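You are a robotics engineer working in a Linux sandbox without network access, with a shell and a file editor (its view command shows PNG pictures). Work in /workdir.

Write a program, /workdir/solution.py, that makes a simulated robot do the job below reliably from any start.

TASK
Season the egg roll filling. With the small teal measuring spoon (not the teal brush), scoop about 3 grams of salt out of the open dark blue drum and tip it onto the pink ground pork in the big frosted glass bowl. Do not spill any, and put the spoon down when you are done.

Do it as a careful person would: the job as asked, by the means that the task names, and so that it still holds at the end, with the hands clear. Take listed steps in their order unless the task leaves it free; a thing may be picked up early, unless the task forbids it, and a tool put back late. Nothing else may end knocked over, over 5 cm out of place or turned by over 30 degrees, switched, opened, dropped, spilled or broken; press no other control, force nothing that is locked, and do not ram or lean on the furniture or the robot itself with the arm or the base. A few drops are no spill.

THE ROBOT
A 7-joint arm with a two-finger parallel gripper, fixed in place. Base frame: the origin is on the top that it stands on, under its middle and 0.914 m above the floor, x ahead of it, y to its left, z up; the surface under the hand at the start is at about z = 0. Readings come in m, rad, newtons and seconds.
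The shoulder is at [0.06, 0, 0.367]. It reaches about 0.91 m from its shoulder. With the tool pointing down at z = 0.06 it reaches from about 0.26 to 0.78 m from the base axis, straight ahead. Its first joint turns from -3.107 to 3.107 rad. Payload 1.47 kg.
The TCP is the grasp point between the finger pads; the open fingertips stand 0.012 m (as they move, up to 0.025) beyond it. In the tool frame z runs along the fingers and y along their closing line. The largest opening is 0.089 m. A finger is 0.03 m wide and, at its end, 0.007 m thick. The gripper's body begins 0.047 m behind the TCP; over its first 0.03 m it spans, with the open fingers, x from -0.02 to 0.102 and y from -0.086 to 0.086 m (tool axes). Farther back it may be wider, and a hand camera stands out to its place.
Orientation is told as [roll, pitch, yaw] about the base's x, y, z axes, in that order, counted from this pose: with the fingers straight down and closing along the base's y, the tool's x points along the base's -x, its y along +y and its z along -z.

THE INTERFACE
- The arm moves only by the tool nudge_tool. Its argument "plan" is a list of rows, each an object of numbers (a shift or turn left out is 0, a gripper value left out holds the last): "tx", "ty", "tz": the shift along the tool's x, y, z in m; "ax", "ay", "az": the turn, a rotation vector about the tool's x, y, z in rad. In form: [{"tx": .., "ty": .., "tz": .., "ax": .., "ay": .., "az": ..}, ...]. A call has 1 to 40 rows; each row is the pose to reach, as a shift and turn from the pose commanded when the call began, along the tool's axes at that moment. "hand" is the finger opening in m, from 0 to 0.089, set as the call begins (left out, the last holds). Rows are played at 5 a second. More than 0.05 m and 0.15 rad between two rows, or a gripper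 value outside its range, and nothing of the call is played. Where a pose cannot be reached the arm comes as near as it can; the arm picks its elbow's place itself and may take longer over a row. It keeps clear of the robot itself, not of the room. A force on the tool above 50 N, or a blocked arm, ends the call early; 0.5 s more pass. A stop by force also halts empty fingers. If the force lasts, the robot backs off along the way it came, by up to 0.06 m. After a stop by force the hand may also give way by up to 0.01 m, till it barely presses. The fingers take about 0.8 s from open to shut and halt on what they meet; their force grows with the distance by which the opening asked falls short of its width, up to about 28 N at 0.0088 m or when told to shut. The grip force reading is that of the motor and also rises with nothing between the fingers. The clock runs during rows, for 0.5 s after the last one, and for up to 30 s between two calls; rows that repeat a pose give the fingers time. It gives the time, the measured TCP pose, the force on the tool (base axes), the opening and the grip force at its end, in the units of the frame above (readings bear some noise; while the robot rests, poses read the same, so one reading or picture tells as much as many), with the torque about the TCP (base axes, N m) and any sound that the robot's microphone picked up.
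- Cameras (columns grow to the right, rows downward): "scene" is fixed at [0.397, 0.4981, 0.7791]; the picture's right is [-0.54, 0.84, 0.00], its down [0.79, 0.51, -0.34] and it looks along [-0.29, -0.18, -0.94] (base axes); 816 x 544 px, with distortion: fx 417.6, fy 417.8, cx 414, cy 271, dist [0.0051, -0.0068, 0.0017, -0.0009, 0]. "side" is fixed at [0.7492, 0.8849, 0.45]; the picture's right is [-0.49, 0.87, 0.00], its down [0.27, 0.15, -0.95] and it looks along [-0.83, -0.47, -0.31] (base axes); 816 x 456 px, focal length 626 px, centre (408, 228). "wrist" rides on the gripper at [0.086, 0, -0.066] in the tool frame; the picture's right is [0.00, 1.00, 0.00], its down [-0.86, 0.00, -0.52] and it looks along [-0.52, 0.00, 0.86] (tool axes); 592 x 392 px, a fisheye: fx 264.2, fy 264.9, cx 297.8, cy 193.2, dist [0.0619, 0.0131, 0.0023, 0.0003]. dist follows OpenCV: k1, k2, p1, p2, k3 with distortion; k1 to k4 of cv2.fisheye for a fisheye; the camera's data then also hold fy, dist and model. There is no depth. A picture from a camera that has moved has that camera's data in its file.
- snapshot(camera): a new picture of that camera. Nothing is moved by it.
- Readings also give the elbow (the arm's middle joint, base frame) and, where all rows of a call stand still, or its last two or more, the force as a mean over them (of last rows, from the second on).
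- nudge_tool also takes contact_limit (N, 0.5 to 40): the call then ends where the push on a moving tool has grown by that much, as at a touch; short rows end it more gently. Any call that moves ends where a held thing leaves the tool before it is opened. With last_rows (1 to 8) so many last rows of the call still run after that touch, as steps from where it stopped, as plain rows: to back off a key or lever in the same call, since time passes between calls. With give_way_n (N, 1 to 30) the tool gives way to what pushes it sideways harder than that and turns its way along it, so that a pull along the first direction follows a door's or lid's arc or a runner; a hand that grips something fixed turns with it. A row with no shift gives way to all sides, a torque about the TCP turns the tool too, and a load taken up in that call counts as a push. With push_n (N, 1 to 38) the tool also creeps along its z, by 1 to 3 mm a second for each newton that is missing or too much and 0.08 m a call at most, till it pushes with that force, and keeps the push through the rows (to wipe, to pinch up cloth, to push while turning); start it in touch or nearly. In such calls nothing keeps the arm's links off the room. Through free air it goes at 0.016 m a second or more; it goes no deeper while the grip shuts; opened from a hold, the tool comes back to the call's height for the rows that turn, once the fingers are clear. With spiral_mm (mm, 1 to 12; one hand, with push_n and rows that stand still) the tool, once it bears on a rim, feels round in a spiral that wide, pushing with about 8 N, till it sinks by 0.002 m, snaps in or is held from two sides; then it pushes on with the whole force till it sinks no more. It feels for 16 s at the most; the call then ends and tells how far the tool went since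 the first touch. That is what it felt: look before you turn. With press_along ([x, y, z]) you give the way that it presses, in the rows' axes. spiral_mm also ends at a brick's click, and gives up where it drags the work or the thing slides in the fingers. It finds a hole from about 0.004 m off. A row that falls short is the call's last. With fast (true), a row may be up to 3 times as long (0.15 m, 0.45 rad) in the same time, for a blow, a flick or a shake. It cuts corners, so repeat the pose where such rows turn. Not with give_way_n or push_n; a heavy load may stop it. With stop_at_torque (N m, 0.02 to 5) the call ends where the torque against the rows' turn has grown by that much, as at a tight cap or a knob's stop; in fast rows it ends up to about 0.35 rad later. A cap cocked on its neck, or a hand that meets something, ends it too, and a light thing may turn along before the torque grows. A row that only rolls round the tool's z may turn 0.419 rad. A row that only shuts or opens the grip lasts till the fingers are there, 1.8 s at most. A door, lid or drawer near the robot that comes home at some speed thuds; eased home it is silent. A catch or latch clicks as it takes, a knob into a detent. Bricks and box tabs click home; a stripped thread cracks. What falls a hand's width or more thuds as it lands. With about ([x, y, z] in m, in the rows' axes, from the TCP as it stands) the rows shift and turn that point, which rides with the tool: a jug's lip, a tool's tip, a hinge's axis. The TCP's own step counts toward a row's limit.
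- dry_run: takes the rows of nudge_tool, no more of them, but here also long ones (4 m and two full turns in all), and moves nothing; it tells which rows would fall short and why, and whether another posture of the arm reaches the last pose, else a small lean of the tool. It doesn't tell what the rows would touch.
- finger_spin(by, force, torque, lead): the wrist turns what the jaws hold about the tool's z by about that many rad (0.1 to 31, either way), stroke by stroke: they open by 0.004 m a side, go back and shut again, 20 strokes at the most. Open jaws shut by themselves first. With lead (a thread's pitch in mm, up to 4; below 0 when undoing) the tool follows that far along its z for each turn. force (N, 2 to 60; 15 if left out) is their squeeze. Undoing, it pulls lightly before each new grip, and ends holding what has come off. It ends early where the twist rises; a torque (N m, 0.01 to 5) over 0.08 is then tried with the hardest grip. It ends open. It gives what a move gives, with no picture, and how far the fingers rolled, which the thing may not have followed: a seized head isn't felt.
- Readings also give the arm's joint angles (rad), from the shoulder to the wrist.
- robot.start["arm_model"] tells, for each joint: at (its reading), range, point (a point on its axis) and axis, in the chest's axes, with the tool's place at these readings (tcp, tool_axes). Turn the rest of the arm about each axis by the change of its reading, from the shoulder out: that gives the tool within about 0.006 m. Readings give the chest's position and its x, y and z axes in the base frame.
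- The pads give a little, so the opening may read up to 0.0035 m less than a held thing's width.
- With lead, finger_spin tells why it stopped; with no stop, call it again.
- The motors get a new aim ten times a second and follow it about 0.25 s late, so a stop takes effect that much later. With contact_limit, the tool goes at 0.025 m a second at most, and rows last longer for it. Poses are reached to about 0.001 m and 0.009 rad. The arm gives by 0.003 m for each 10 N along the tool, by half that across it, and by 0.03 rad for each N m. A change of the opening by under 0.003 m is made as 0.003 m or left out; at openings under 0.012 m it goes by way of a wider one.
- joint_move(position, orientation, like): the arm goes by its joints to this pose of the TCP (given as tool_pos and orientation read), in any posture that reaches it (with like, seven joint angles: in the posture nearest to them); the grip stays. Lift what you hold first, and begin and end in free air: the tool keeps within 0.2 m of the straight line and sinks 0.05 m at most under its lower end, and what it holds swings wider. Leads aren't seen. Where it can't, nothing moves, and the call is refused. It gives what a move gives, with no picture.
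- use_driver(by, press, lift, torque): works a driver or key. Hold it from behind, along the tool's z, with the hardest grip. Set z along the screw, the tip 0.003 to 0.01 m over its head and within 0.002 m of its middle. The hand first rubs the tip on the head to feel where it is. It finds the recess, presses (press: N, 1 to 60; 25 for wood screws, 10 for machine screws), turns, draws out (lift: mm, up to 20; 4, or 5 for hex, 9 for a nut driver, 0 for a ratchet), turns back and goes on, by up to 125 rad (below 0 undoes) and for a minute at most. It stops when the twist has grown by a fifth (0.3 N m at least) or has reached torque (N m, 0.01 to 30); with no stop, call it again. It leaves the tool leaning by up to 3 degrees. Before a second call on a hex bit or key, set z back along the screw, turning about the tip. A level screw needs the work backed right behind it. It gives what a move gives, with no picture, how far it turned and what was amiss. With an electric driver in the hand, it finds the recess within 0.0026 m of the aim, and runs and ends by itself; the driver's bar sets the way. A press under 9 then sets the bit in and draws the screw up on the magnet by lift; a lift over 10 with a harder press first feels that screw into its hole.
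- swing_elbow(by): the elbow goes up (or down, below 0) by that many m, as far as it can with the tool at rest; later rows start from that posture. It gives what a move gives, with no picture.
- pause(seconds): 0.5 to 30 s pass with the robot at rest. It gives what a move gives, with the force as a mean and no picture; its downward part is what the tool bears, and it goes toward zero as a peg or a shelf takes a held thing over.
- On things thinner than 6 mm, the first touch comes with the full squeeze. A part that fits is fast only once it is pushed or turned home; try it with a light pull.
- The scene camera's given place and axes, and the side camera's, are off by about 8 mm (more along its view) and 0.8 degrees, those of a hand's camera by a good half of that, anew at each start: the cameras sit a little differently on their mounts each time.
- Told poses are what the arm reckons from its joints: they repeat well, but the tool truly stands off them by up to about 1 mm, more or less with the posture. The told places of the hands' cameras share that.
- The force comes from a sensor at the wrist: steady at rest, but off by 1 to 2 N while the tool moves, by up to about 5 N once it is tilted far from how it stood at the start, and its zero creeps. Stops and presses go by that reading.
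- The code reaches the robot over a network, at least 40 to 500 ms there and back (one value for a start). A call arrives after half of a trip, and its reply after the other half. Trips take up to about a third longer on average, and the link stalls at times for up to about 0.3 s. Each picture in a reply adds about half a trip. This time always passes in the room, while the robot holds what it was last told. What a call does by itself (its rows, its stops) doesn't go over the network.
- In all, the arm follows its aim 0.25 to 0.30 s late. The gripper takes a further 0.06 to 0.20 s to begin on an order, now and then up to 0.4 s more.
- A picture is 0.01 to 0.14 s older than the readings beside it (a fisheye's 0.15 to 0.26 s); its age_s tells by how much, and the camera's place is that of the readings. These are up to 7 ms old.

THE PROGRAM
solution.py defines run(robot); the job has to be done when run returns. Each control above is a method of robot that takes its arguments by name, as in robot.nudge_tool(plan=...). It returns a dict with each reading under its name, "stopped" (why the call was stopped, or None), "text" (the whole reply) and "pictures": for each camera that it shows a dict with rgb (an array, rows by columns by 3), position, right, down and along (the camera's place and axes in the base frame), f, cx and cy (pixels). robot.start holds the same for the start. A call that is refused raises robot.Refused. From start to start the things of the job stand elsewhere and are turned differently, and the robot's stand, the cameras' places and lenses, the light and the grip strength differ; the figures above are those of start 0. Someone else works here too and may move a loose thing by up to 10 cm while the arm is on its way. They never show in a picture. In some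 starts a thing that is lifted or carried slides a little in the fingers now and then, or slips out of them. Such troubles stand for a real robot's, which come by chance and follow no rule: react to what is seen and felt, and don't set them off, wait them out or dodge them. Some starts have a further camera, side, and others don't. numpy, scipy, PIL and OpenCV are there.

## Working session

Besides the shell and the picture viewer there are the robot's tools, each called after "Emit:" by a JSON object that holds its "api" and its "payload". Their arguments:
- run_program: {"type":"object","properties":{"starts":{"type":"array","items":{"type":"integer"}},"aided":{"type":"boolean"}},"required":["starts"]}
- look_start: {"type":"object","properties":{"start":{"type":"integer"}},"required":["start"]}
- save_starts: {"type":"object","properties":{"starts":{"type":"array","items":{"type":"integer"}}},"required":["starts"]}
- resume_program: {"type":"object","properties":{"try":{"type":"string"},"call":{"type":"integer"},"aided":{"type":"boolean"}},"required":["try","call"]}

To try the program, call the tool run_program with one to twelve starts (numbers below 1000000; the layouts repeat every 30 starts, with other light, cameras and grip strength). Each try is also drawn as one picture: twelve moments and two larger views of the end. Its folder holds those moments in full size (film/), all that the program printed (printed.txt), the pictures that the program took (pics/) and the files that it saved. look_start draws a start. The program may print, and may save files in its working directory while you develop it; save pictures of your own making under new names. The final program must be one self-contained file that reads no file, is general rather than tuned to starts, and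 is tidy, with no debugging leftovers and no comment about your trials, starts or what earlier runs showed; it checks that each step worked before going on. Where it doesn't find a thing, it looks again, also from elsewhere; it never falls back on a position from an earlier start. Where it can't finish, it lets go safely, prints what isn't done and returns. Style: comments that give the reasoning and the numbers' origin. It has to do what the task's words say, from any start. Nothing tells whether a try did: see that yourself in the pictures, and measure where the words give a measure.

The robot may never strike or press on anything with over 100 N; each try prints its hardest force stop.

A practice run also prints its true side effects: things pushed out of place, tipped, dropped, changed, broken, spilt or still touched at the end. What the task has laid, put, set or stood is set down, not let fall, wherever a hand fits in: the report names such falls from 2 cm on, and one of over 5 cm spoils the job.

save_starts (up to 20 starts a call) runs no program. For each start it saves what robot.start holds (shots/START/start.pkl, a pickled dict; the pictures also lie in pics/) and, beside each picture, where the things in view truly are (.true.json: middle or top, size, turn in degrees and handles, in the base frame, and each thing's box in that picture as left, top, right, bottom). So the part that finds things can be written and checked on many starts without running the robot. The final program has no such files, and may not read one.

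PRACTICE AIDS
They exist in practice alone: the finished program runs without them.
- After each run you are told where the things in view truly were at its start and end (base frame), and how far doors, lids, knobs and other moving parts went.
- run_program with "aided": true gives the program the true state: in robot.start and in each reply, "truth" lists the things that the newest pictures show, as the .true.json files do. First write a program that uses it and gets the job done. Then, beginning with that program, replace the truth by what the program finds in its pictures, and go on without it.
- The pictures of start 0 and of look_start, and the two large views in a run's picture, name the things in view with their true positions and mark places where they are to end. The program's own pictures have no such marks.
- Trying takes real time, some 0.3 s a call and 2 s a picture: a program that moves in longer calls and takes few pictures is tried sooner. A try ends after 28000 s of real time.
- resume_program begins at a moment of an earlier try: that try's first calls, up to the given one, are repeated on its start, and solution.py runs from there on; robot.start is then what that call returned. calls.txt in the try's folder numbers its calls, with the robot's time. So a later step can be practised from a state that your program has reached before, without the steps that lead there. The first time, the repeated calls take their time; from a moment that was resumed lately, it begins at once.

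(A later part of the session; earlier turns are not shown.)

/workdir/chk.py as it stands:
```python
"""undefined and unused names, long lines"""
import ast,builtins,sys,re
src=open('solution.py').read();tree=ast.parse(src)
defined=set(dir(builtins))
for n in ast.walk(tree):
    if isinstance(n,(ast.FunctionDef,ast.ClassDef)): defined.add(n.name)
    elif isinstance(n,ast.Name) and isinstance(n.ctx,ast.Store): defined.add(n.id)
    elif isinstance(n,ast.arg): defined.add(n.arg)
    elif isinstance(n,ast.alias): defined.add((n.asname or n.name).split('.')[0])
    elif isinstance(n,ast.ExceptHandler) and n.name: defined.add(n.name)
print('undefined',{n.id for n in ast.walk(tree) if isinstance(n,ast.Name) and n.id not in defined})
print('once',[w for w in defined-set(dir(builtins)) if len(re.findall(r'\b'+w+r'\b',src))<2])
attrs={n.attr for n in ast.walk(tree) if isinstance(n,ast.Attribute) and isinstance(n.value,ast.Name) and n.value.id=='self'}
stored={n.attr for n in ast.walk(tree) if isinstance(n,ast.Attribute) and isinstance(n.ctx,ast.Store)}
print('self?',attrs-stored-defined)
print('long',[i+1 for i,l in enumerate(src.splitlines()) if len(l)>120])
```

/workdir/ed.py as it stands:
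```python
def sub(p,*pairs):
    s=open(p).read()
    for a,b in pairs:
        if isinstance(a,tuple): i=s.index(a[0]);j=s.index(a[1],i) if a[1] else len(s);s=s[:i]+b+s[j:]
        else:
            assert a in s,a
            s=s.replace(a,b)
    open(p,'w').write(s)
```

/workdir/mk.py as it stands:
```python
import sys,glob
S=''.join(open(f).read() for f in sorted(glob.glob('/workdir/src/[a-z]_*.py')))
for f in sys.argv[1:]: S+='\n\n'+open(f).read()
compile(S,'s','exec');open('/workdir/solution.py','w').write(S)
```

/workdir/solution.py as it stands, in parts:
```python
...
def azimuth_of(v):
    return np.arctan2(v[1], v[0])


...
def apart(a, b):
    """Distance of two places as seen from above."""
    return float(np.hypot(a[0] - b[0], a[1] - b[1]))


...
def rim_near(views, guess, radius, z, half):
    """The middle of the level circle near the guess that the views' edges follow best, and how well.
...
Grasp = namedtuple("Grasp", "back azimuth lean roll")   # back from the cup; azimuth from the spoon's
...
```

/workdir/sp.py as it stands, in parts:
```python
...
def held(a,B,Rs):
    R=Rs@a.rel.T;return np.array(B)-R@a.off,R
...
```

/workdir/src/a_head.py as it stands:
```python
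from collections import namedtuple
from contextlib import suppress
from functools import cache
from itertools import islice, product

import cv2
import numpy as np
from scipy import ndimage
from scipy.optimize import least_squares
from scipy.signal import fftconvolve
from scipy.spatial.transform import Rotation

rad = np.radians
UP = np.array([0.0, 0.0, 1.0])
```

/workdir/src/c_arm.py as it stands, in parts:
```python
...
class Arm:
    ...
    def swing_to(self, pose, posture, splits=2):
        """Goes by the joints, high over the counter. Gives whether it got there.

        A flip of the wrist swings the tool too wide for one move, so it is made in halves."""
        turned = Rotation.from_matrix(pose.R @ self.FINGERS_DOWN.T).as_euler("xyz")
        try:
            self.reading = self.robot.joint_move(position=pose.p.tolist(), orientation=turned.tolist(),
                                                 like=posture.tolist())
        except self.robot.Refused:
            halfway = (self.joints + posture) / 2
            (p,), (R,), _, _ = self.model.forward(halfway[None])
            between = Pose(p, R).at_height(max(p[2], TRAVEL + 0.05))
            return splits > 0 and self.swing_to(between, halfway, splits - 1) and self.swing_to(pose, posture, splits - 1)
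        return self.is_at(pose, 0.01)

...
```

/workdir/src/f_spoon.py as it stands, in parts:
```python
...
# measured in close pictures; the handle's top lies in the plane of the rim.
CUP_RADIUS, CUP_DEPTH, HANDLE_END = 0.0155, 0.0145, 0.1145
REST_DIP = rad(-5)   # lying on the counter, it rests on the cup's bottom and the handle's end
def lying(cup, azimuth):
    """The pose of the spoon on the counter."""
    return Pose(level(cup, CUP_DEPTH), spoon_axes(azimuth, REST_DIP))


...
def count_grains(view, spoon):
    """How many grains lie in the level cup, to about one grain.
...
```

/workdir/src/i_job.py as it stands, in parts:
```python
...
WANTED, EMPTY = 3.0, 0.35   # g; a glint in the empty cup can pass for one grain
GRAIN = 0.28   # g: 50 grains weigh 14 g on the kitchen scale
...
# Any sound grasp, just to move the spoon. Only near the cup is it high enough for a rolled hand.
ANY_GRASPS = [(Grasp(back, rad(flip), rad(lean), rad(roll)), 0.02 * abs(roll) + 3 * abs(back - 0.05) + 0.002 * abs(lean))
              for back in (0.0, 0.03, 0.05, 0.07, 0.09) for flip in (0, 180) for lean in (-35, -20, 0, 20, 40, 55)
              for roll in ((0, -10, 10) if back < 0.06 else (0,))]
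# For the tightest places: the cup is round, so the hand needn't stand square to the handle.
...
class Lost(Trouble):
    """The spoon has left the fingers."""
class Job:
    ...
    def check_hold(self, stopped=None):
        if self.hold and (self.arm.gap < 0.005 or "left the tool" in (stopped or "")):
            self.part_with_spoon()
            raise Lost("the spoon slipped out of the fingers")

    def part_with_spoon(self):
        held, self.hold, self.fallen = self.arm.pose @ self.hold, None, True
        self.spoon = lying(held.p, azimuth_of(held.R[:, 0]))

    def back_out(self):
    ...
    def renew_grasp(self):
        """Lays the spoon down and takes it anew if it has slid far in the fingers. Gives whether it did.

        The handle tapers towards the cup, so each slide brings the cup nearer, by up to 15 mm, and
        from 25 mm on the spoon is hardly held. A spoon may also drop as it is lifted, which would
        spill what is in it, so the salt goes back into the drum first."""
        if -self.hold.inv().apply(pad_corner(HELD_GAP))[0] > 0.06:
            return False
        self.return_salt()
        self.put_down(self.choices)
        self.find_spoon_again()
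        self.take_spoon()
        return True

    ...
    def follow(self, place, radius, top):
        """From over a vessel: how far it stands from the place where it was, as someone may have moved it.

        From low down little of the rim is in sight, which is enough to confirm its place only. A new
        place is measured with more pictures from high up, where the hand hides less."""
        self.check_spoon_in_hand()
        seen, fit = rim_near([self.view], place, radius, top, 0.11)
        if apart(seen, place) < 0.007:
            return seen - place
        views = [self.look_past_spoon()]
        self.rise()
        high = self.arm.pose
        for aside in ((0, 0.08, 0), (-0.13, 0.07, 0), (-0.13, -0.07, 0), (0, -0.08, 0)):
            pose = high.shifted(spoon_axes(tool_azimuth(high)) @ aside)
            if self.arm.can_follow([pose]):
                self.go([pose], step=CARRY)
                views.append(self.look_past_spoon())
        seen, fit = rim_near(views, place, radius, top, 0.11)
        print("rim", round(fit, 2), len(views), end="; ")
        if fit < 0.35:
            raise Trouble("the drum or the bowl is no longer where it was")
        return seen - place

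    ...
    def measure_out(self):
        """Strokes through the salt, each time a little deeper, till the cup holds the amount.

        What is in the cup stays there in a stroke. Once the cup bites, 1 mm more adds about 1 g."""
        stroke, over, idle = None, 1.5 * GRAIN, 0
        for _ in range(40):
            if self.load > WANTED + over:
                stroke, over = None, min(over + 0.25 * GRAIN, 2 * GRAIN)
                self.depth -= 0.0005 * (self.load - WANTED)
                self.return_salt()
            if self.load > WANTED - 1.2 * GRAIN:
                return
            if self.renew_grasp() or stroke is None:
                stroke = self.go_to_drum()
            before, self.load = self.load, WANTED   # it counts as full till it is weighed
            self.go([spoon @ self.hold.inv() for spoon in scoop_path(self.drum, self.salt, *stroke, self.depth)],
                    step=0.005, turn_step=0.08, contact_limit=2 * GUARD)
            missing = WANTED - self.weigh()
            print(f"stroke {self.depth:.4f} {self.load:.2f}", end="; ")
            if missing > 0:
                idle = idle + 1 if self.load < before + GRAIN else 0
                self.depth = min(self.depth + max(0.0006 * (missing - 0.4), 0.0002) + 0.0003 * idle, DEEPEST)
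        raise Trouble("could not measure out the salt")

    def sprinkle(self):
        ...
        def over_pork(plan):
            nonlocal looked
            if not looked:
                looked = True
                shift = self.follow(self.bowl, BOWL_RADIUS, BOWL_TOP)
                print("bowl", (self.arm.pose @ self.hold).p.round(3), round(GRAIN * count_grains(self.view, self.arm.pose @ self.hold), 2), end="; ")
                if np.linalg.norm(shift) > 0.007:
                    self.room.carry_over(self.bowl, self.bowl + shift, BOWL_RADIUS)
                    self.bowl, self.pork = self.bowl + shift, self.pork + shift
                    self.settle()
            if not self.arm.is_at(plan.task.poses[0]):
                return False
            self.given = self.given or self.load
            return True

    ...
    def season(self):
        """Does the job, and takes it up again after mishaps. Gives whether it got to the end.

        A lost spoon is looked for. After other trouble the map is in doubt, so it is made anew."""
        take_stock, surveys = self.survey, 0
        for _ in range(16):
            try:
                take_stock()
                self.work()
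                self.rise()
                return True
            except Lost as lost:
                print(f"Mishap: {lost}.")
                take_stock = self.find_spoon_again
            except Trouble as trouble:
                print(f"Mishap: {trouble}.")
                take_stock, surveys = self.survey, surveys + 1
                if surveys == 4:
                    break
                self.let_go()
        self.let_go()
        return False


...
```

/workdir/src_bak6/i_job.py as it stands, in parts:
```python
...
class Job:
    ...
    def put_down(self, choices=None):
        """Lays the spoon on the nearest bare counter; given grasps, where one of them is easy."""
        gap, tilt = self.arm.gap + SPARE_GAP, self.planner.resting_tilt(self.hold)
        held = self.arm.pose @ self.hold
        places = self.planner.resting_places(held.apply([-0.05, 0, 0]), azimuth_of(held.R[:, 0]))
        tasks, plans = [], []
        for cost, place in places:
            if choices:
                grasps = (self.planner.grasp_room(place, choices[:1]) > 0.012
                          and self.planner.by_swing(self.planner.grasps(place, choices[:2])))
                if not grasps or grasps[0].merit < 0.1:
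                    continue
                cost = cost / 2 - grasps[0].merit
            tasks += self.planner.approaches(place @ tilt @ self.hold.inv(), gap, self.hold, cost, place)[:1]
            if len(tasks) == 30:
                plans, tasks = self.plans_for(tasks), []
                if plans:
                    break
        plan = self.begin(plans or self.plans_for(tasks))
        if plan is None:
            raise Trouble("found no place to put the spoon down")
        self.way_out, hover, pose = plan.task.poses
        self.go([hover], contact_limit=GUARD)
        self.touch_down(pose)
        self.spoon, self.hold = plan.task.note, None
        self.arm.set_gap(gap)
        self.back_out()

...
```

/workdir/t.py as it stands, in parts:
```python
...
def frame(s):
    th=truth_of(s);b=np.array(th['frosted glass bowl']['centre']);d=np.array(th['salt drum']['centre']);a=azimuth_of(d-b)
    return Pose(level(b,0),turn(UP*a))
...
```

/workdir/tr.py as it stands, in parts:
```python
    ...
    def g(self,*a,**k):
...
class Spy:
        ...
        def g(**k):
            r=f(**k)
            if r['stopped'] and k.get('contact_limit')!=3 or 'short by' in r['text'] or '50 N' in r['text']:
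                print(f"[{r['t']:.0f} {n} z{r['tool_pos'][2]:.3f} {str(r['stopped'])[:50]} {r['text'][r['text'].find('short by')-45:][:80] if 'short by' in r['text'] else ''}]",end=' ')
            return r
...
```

Emit:
{"api": "run_program", "payload": {"starts": [121,135]}}

```text
start 121: the program ran to its end; ended at 315 s after 161 calls; force stops 0; side effects: none; picture: runs/046_start121/film.png
truly, at the start (base frame, m): teal measuring spoon middle [-0.002, 0.443, 0.003], turned -112.0 degrees; salt drum middle [0.26, 0.46, 0.064], turned 0.0 degrees; frosted glass bowl middle [0.02, 0.676, 0.078], turned 0.0 degrees; egg roll middle [0.237, 0.27, 0.018], turned 87.0 degrees; egg roll middle [0.282, 0.27, 0.018], turned 90.0 degrees; egg roll middle [0.327, 0.27, 0.018], turned 93.0 degrees; steel tray middle [0.33, 0.27, 0.009], turned 0.0 degrees; egg roll middle [0.372, 0.27, 0.018], turned 96.0 degrees; egg roll wrapper middle [0.041, 0.26, 0.005], its own corners [[-0.057, 0.177, 0.003], [0.12, 0.161, 0.005], [0.136, 0.339, 0.005], [-0.041, 0.355, 0.004]], 100% lying open; egg roll wrapper middle [0.044, 0.259, 0.002], its own corners [[-0.043, 0.165, 0.002], [0.135, 0.171, 0.001], [0.13, 0.349, 0.002], [-0.048, 0.343, 0.002]], 100% lying open; egg roll wrapper middle [0.043, 0.255, 0.004], its own corners [[-0.04, 0.158, 0.004], [0.137, 0.17, 0.004], [0.126, 0.348, 0.004], [-0.052, 0.336, 0.004]], 100% lying open; egg roll wrapper middle [0.038, 0.258, 0.003], its own corners [[-0.056, 0.172, 0.002], [0.121, 0.162, 0.002], [0.132, 0.34, 0.003], [-0.046, 0.35, 0.002]], 100% lying open; egg roll wrapper middle [0.041, 0.257, 0.001], its own corners [[-0.051, 0.168, 0.001], [0.128, 0.164, 0.001], [0.132, 0.343, 0.001], [-0.047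, 0.346, 0.001]], 100% lying open; egg middle [0.502, 0.527, 0.025], turned -11.0 degrees; teal pastry brush middle [-0.112, 0.391, 0.062], turned 109.0 degrees; brush cup middle [-0.105, 0.375, 0.038], turned 0.0 degrees
truly, at the end (base frame, m): teal measuring spoon middle [0.116, 0.462, 0.003], turned -130.0 degrees; salt drum middle [0.26, 0.46, 0.064], turned 0.0 degrees; frosted glass bowl middle [0.02, 0.676, 0.078], turned 0.0 degrees; teal pastry brush middle [-0.112, 0.391, 0.062], turned 109.0 degrees; brush cup middle [-0.105, 0.375, 0.038], turned 0.0 degrees; egg roll wrapper middle [0.041, 0.26, 0.005], its own corners [[-0.057, 0.177, 0.003], [0.12, 0.161, 0.005], [0.136, 0.339, 0.005], [-0.041, 0.355, 0.004]], 100% lying open; egg roll wrapper middle [0.043, 0.255, 0.004], its own corners [[-0.04, 0.158, 0.004], [0.137, 0.17, 0.004], [0.126, 0.348, 0.004], [-0.052, 0.336, 0.004]], 100% lying open; egg roll wrapper middle [0.038, 0.258, 0.003], its own corners [[-0.056, 0.172, 0.002], [0.121, 0.162, 0.002], [0.132, 0.34, 0.003], [-0.046, 0.35, 0.002]], 100% lying open; egg roll wrapper middle [0.044, 0.259, 0.002], its own corners [[-0.043, 0.165, 0.002], [0.135, 0.171, 0.001], [0.13, 0.349, 0.002], [-0.048, 0.343, 0.002]], 100% lying open; egg roll wrapper middle [0.041, 0.257, 0.001], its own corners [[-0.051, 0.168, 0.001], [0.128, 0.164, 0.001], [0.132, 0.343, 0.001], [-0.047, 0.346, 0.001]], 100% lying open; egg roll middle [0.237, 0.27, 0.018], turned 87.0 degrees
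60 surve ; INJ 1 [0.35  0.449 0.   ] [-0.04   0.626  0.   ] [0.017 0.49  0.015]
85 begin ; 92 begin 0.00 sw [0.05,3.14,-0.61,0.0]; 112 pick True; 119 begin 0.49 tr [0.16,0.46]; 132 put_d ; 137 find_ [0.163, 0.465]; 147 begin 0.22 sw [0.09,0.0,0.79,0.0]; 167 pick True; 179 begin 0.33 tr [0.0,0.96]; rim 0.72 5; 197 follo 90; 206 begin 0.25 tr [0.26,0.96]; stroke 0.0040 1.75; stroke 0.0045 2.29; stroke 0.0047 2.96; 247 begin 0.32 tr ; rim 0.66 5; 266 follo 80; bowl [0.066 0.523 0.386] 0.0; 274 begin 0.13 tr ; 290 turn_ True; 294 begin 0.12 tr [0.15,0.5]; 307 put_d ; 312 find_ [0.149, 0.5]; About 3.0 g of salt are on the pork, and the spoon is put down.

start 135: the program ran to its end; ended at 323 s after 159 calls; force stops 0; side effects: none; picture: runs/046_start135/film.png
truly, at the start (base frame, m): teal measuring spoon middle [0.128, 0.515, 0.003], turned 172.0 degrees; salt drum middle [0.26, 0.46, 0.064], turned 0.0 degrees; frosted glass bowl middle [0.02, 0.676, 0.078], turned 0.0 degrees; teal pastry brush middle [-0.112, 0.391, 0.062], turned 109.0 degrees; brush cup middle [-0.105, 0.375, 0.038], turned 0.0 degrees; egg roll wrapper middle [0.041, 0.26, 0.005], its own corners [[-0.057, 0.177, 0.003], [0.12, 0.161, 0.005], [0.136, 0.339, 0.005], [-0.041, 0.355, 0.004]], 100% lying open; egg roll wrapper middle [0.038, 0.258, 0.003], its own corners [[-0.056, 0.172, 0.002], [0.121, 0.162, 0.002], [0.132, 0.34, 0.003], [-0.046, 0.35, 0.002]], 100% lying open; egg roll wrapper middle [0.043, 0.255, 0.004], its own corners [[-0.04, 0.158, 0.004], [0.137, 0.17, 0.004], [0.126, 0.348, 0.004], [-0.052, 0.336, 0.004]], 100% lying open; egg roll wrapper middle [0.044, 0.259, 0.002], its own corners [[-0.043, 0.165, 0.002], [0.135, 0.171, 0.001],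 [0.13, 0.349, 0.002], [-0.048, 0.343, 0.002]], 100% lying open; egg roll wrapper middle [0.041, 0.257, 0.001], its own corners [[-0.051, 0.168, 0.001], [0.128, 0.164, 0.001], [0.132, 0.343, 0.001], [-0.047, 0.346, 0.001]], 100% lying open; cornstarch lid middle [-0.245, 0.247, 0.148], turned 0.0 degrees; carrot piece middle [-0.149, 0.597, 0.02], turned 100.0 degrees; carrot piece middle [-0.136, 0.624, 0.023], turned 20.0 degrees; cornstarch canister middle [-0.245, 0.247, 0.076], turned 0.0 degrees; egg roll middle [0.237, 0.27, 0.018], turned 87.0 degrees; big fluted bowl middle [-0.297, 0.511, 0.054], turned 0.0 degrees
truly, at the end (base frame, m): teal measuring spoon middle [0.169, 0.515, 0.003], turned -120.0 degrees; salt drum middle [0.26, 0.46, 0.064], turned 0.0 degrees; frosted glass bowl middle [0.02, 0.676, 0.078], turned 0.0 degrees; teal pastry brush middle [-0.112, 0.391, 0.062], turned 109.0 degrees
62 surve ; INJ 1 [0.349 0.45  0.   ] [-0.041  0.625  0.   ] [0.177 0.51  0.014]
86 begin ; 91 begin -0.03 sw [0.0,0.0,0.0,0.0]; [95 nudge_tool z0.151 stopped in row 1: the force on the tool changed by ] 95 pick!; Mishap: the arm was stopped: stopped in row 1: the force on the tool changed by as much as was asked; the commanded pose now lies on the row's line, as far along as the tool got.
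155 surve ; 173 begin ; 173 begin ; 181 begin 0.08 sw [0.15,0.44]; 199 slide ; 207 find_ [0.15, 0.445]; 218 begin -0.03 sw [0.09,0.0,0.79,0.0]; 239 pick True; 256 begin 0.39 sw [2.88,0.96]; stroke 0.0040 2.73; 274 begin 0.32 tr ; bowl [0.069 0.632 0.18 ] 2.89; 291 turn_ True; 302 begin 0.13 sw [0.19,0.56]; 315 put_d ; 320 find_ [0.194, 0.557]; About 2.7 g of salt are on the pork, and the spoon is put down.
```

```bash
cd /workdir && for f in runs/03[3-9]_*/printed.txt runs/04[1-6]_*/printed.txt; do n=$(grep -oE "check [0-9]+|slipped" $f | tr '\n' ' '); [ -n "$n" ] && echo "$f: $n"; done; ls -d runs/03[3-9]_* runs/04[1-6]_* | wc -l; cat runs/041_start120/printed.txt
```

```text
runs/033_start103/printed.txt: check 4 
runs/033_start105/printed.txt: check 9 check 6 
runs/033_start110/printed.txt: check 5 
runs/037_start105/printed.txt: check 7 check 8 
runs/038_start119/printed.txt: check 4 check 5 check 4 check 5 check 9 check 13 
runs/039_start116/printed.txt: slipped slipped 
runs/039_start120/printed.txt: check 9 check 9 check 17 slipped 
runs/039_start122/printed.txt: check 6 check 9 check 5 check 4 
runs/039_start124/printed.txt: slipped 
runs/039_start127/printed.txt: check 4 check 7 
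runs/041_start120/printed.txt: slipped check 10 check 9 
runs/042_start114/printed.txt: check 4 
43
66 surve ; 89 begin ; 97 begin 0.15 sw [0.0,0.0,0.0,0.0]; 118 pick True; 129 begin 0.47 tr [0.32,0.57]; 143 put_d ; 148 find_ [0.32, 0.576]; 154 begin 0.38 sw [0.09,0.0,0.79,0.0]; [175 nudge_tool z0.123 stopped in row 8: the held thing left the tool; th ] Mishap: the spoon slipped out of the fingers.
183 find_ [0.331, 0.563]; 190 begin 0.36 sw [0.09,0.0,0.79,0.0]; 205 touch 2; 211 pick True; 219 begin 0.38 tr [2.62,0.96]; 220 follo 4; 232 check 10; stroke 0.0040 1.13; stroke 0.0049 2.40; stroke 0.0051 2.39; 268 check 9; stroke 0.0056 2.82; 274 begin 0.31 tr ; bowl [0.063 0.626 0.179] 2.71; 293 turn_ True; 298 begin -0.13 tr [-0.03,0.51]; 312 put_d ; 318 find_ [-0.028, 0.506]; About 2.8 g of salt are on the pork, and the spoon is put down.
```

```bash
cd /workdir && python - <<'E'
from ed import sub
s=open('src/a_head.py').read()
open('src/a_head.py','w').write('''"""Seasons the egg roll filling: about 3 g of salt go from the drum onto the pork, by the teal spoon.

1. The wrist camera takes stereo pictures from several stations. They give a height map of the
   counter, the rims of drum and bowl, the pork and the spoon.
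2. The hand takes the spoon near the end of its handle, leaning back so that its camera sees into
   the cup. A spoon that lies too tight for that is first moved to a free place.
3. It scoops, a little deeper each time, and counts the coarse grains in the cup till they make 3 g.
   Too much is tipped back into the drum.
4. It carries the spoon level over the pork, turns it over there and sees that it is empty.
5. It lays the spoon on bare counter, sees that it lies there, and rises.

Each way is checked against the map and the arm's model before it is taken. After a mishap the job
is taken up again from where it stands. Units are m, rad, N and g; places are in the base frame.
"""

'''+s)
sub('src/c_arm.py',
('''            return splits > 0 and self.swing_to(between, halfway, splits - 1) and self.swing_to(pose, posture, splits - 1)
''','''            return (splits > 0 and self.swing_to(between, halfway, splits - 1)
                    and self.swing_to(pose, posture, splits - 1))
'''))
sub('src/f_spoon.py',('CUP_RADIUS, CUP_DEPTH, HANDLE_END = 0.0155, 0.0145, 0.1145','CUP_RADIUS, CUP_DEPTH = 0.0155, 0.0145'))
sub('src/i_job.py',
('''ANY_GRASPS = [(Grasp(back, rad(flip), rad(lean), rad(roll)), 0.02 * abs(roll) + 3 * abs(back - 0.05) + 0.002 * abs(lean))
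''','''ANY_GRASPS = [(Grasp(back, rad(flip), rad(lean), rad(roll)),
               0.02 * abs(roll) + 3 * abs(back - 0.05) + 0.002 * abs(lean))
'''),
('''            print(f"stroke {self.depth:.4f} {self.load:.2f}", end="; ")
''',''),
('''        print("rim", round(fit, 2), len(views), end="; ")
''',''),
('''                print("bowl", (self.arm.pose @ self.hold).p.round(3), round(GRAIN * count_grains(self.view, self.arm.pose @ self.hold), 2), end="; ")
''',''),
('''        The handle tapers towards the cup, so each slide brings the cup nearer, by up to 15 mm, and
        from 25 mm on the spoon is hardly held. A spoon may also drop as it is lifted, which would
        spill what is in it, so the salt goes back into the drum first."""
''','''        The handle tapers towards the cup, so a slide brings the cup nearer, and 25 mm from it the
        spoon is hardly held. With 60 mm, there is enough handle left for the way to the bowl. The
        salt goes back into the drum first, as it would spill if the new grasp failed."""
'''),
('Once the cup bites, 1 mm more adds about 1 g."""','Once the cup bites, 1 mm more adds 0.5 to 1 g.\n        The amount is right from a grain under to a grain and a half over; each failure widens that a little."""'),
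('''            self.part_with_spoon()
            raise Lost("the spoon slipped out of the fingers")
''','''            loaded = self.load >= EMPTY
            self.part_with_spoon()
            raise Lost("the spoon slipped out of the fingers" + loaded * " with salt in it")
'''),
('''        held, self.hold, self.fallen = self.arm.pose @ self.hold, None, True
        self.spoon = lying(held.p, azimuth_of(held.R[:, 0]))
''','''        held = self.arm.pose @ self.hold
        self.spoon = lying(held.p, azimuth_of(held.R[:, 0]))
        self.hold, self.fallen, self.load = None, True, 0.0
'''),
('''        seen, fit = rim_near([self.view], place, radius, top, 0.11)
        if apart(seen''','''        seen, _ = rim_near([self.view], place, radius, top, 0.11)   # it may have been moved by 0.1 m
        if apart(seen'''))
E
cat >> tr.py <<'E'
def _wg(self):
    r=_w(self);print(f"w{self.depth*1000:.1f}={r:.2f}",end='; ');return r
_w=Job.weigh;Job.weigh=_wg
E
python mk.py && python chk.py && python -c "import solution" && sed -n '/^class Job/,$p' solution.py | sed -n '1,140p' >/dev/null; wc solution.py
```

```text
undefined set()
once ['__matmul__', 'run']
self? set()
long []
 1667 10564 84722 solution.py
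```

```bash
cd /workdir && python - <<'E'
from ed import sub
sub('src/i_job.py',('''            except Trouble as trouble:
                print(f"Mishap: {trouble}.")''','''            except (Trouble, self.robot.Refused) as trouble:
                print(f"Mishap: {trouble}.")'''))
import numpy as np
print(np.unique(np.zeros((0,4)),axis=0,return_index=True)[1])
E
python mk.py && python chk.py && python -c "import solution"
```

```text
[]
undefined set()
once ['__matmul__', 'run']
self? set()
long []
```

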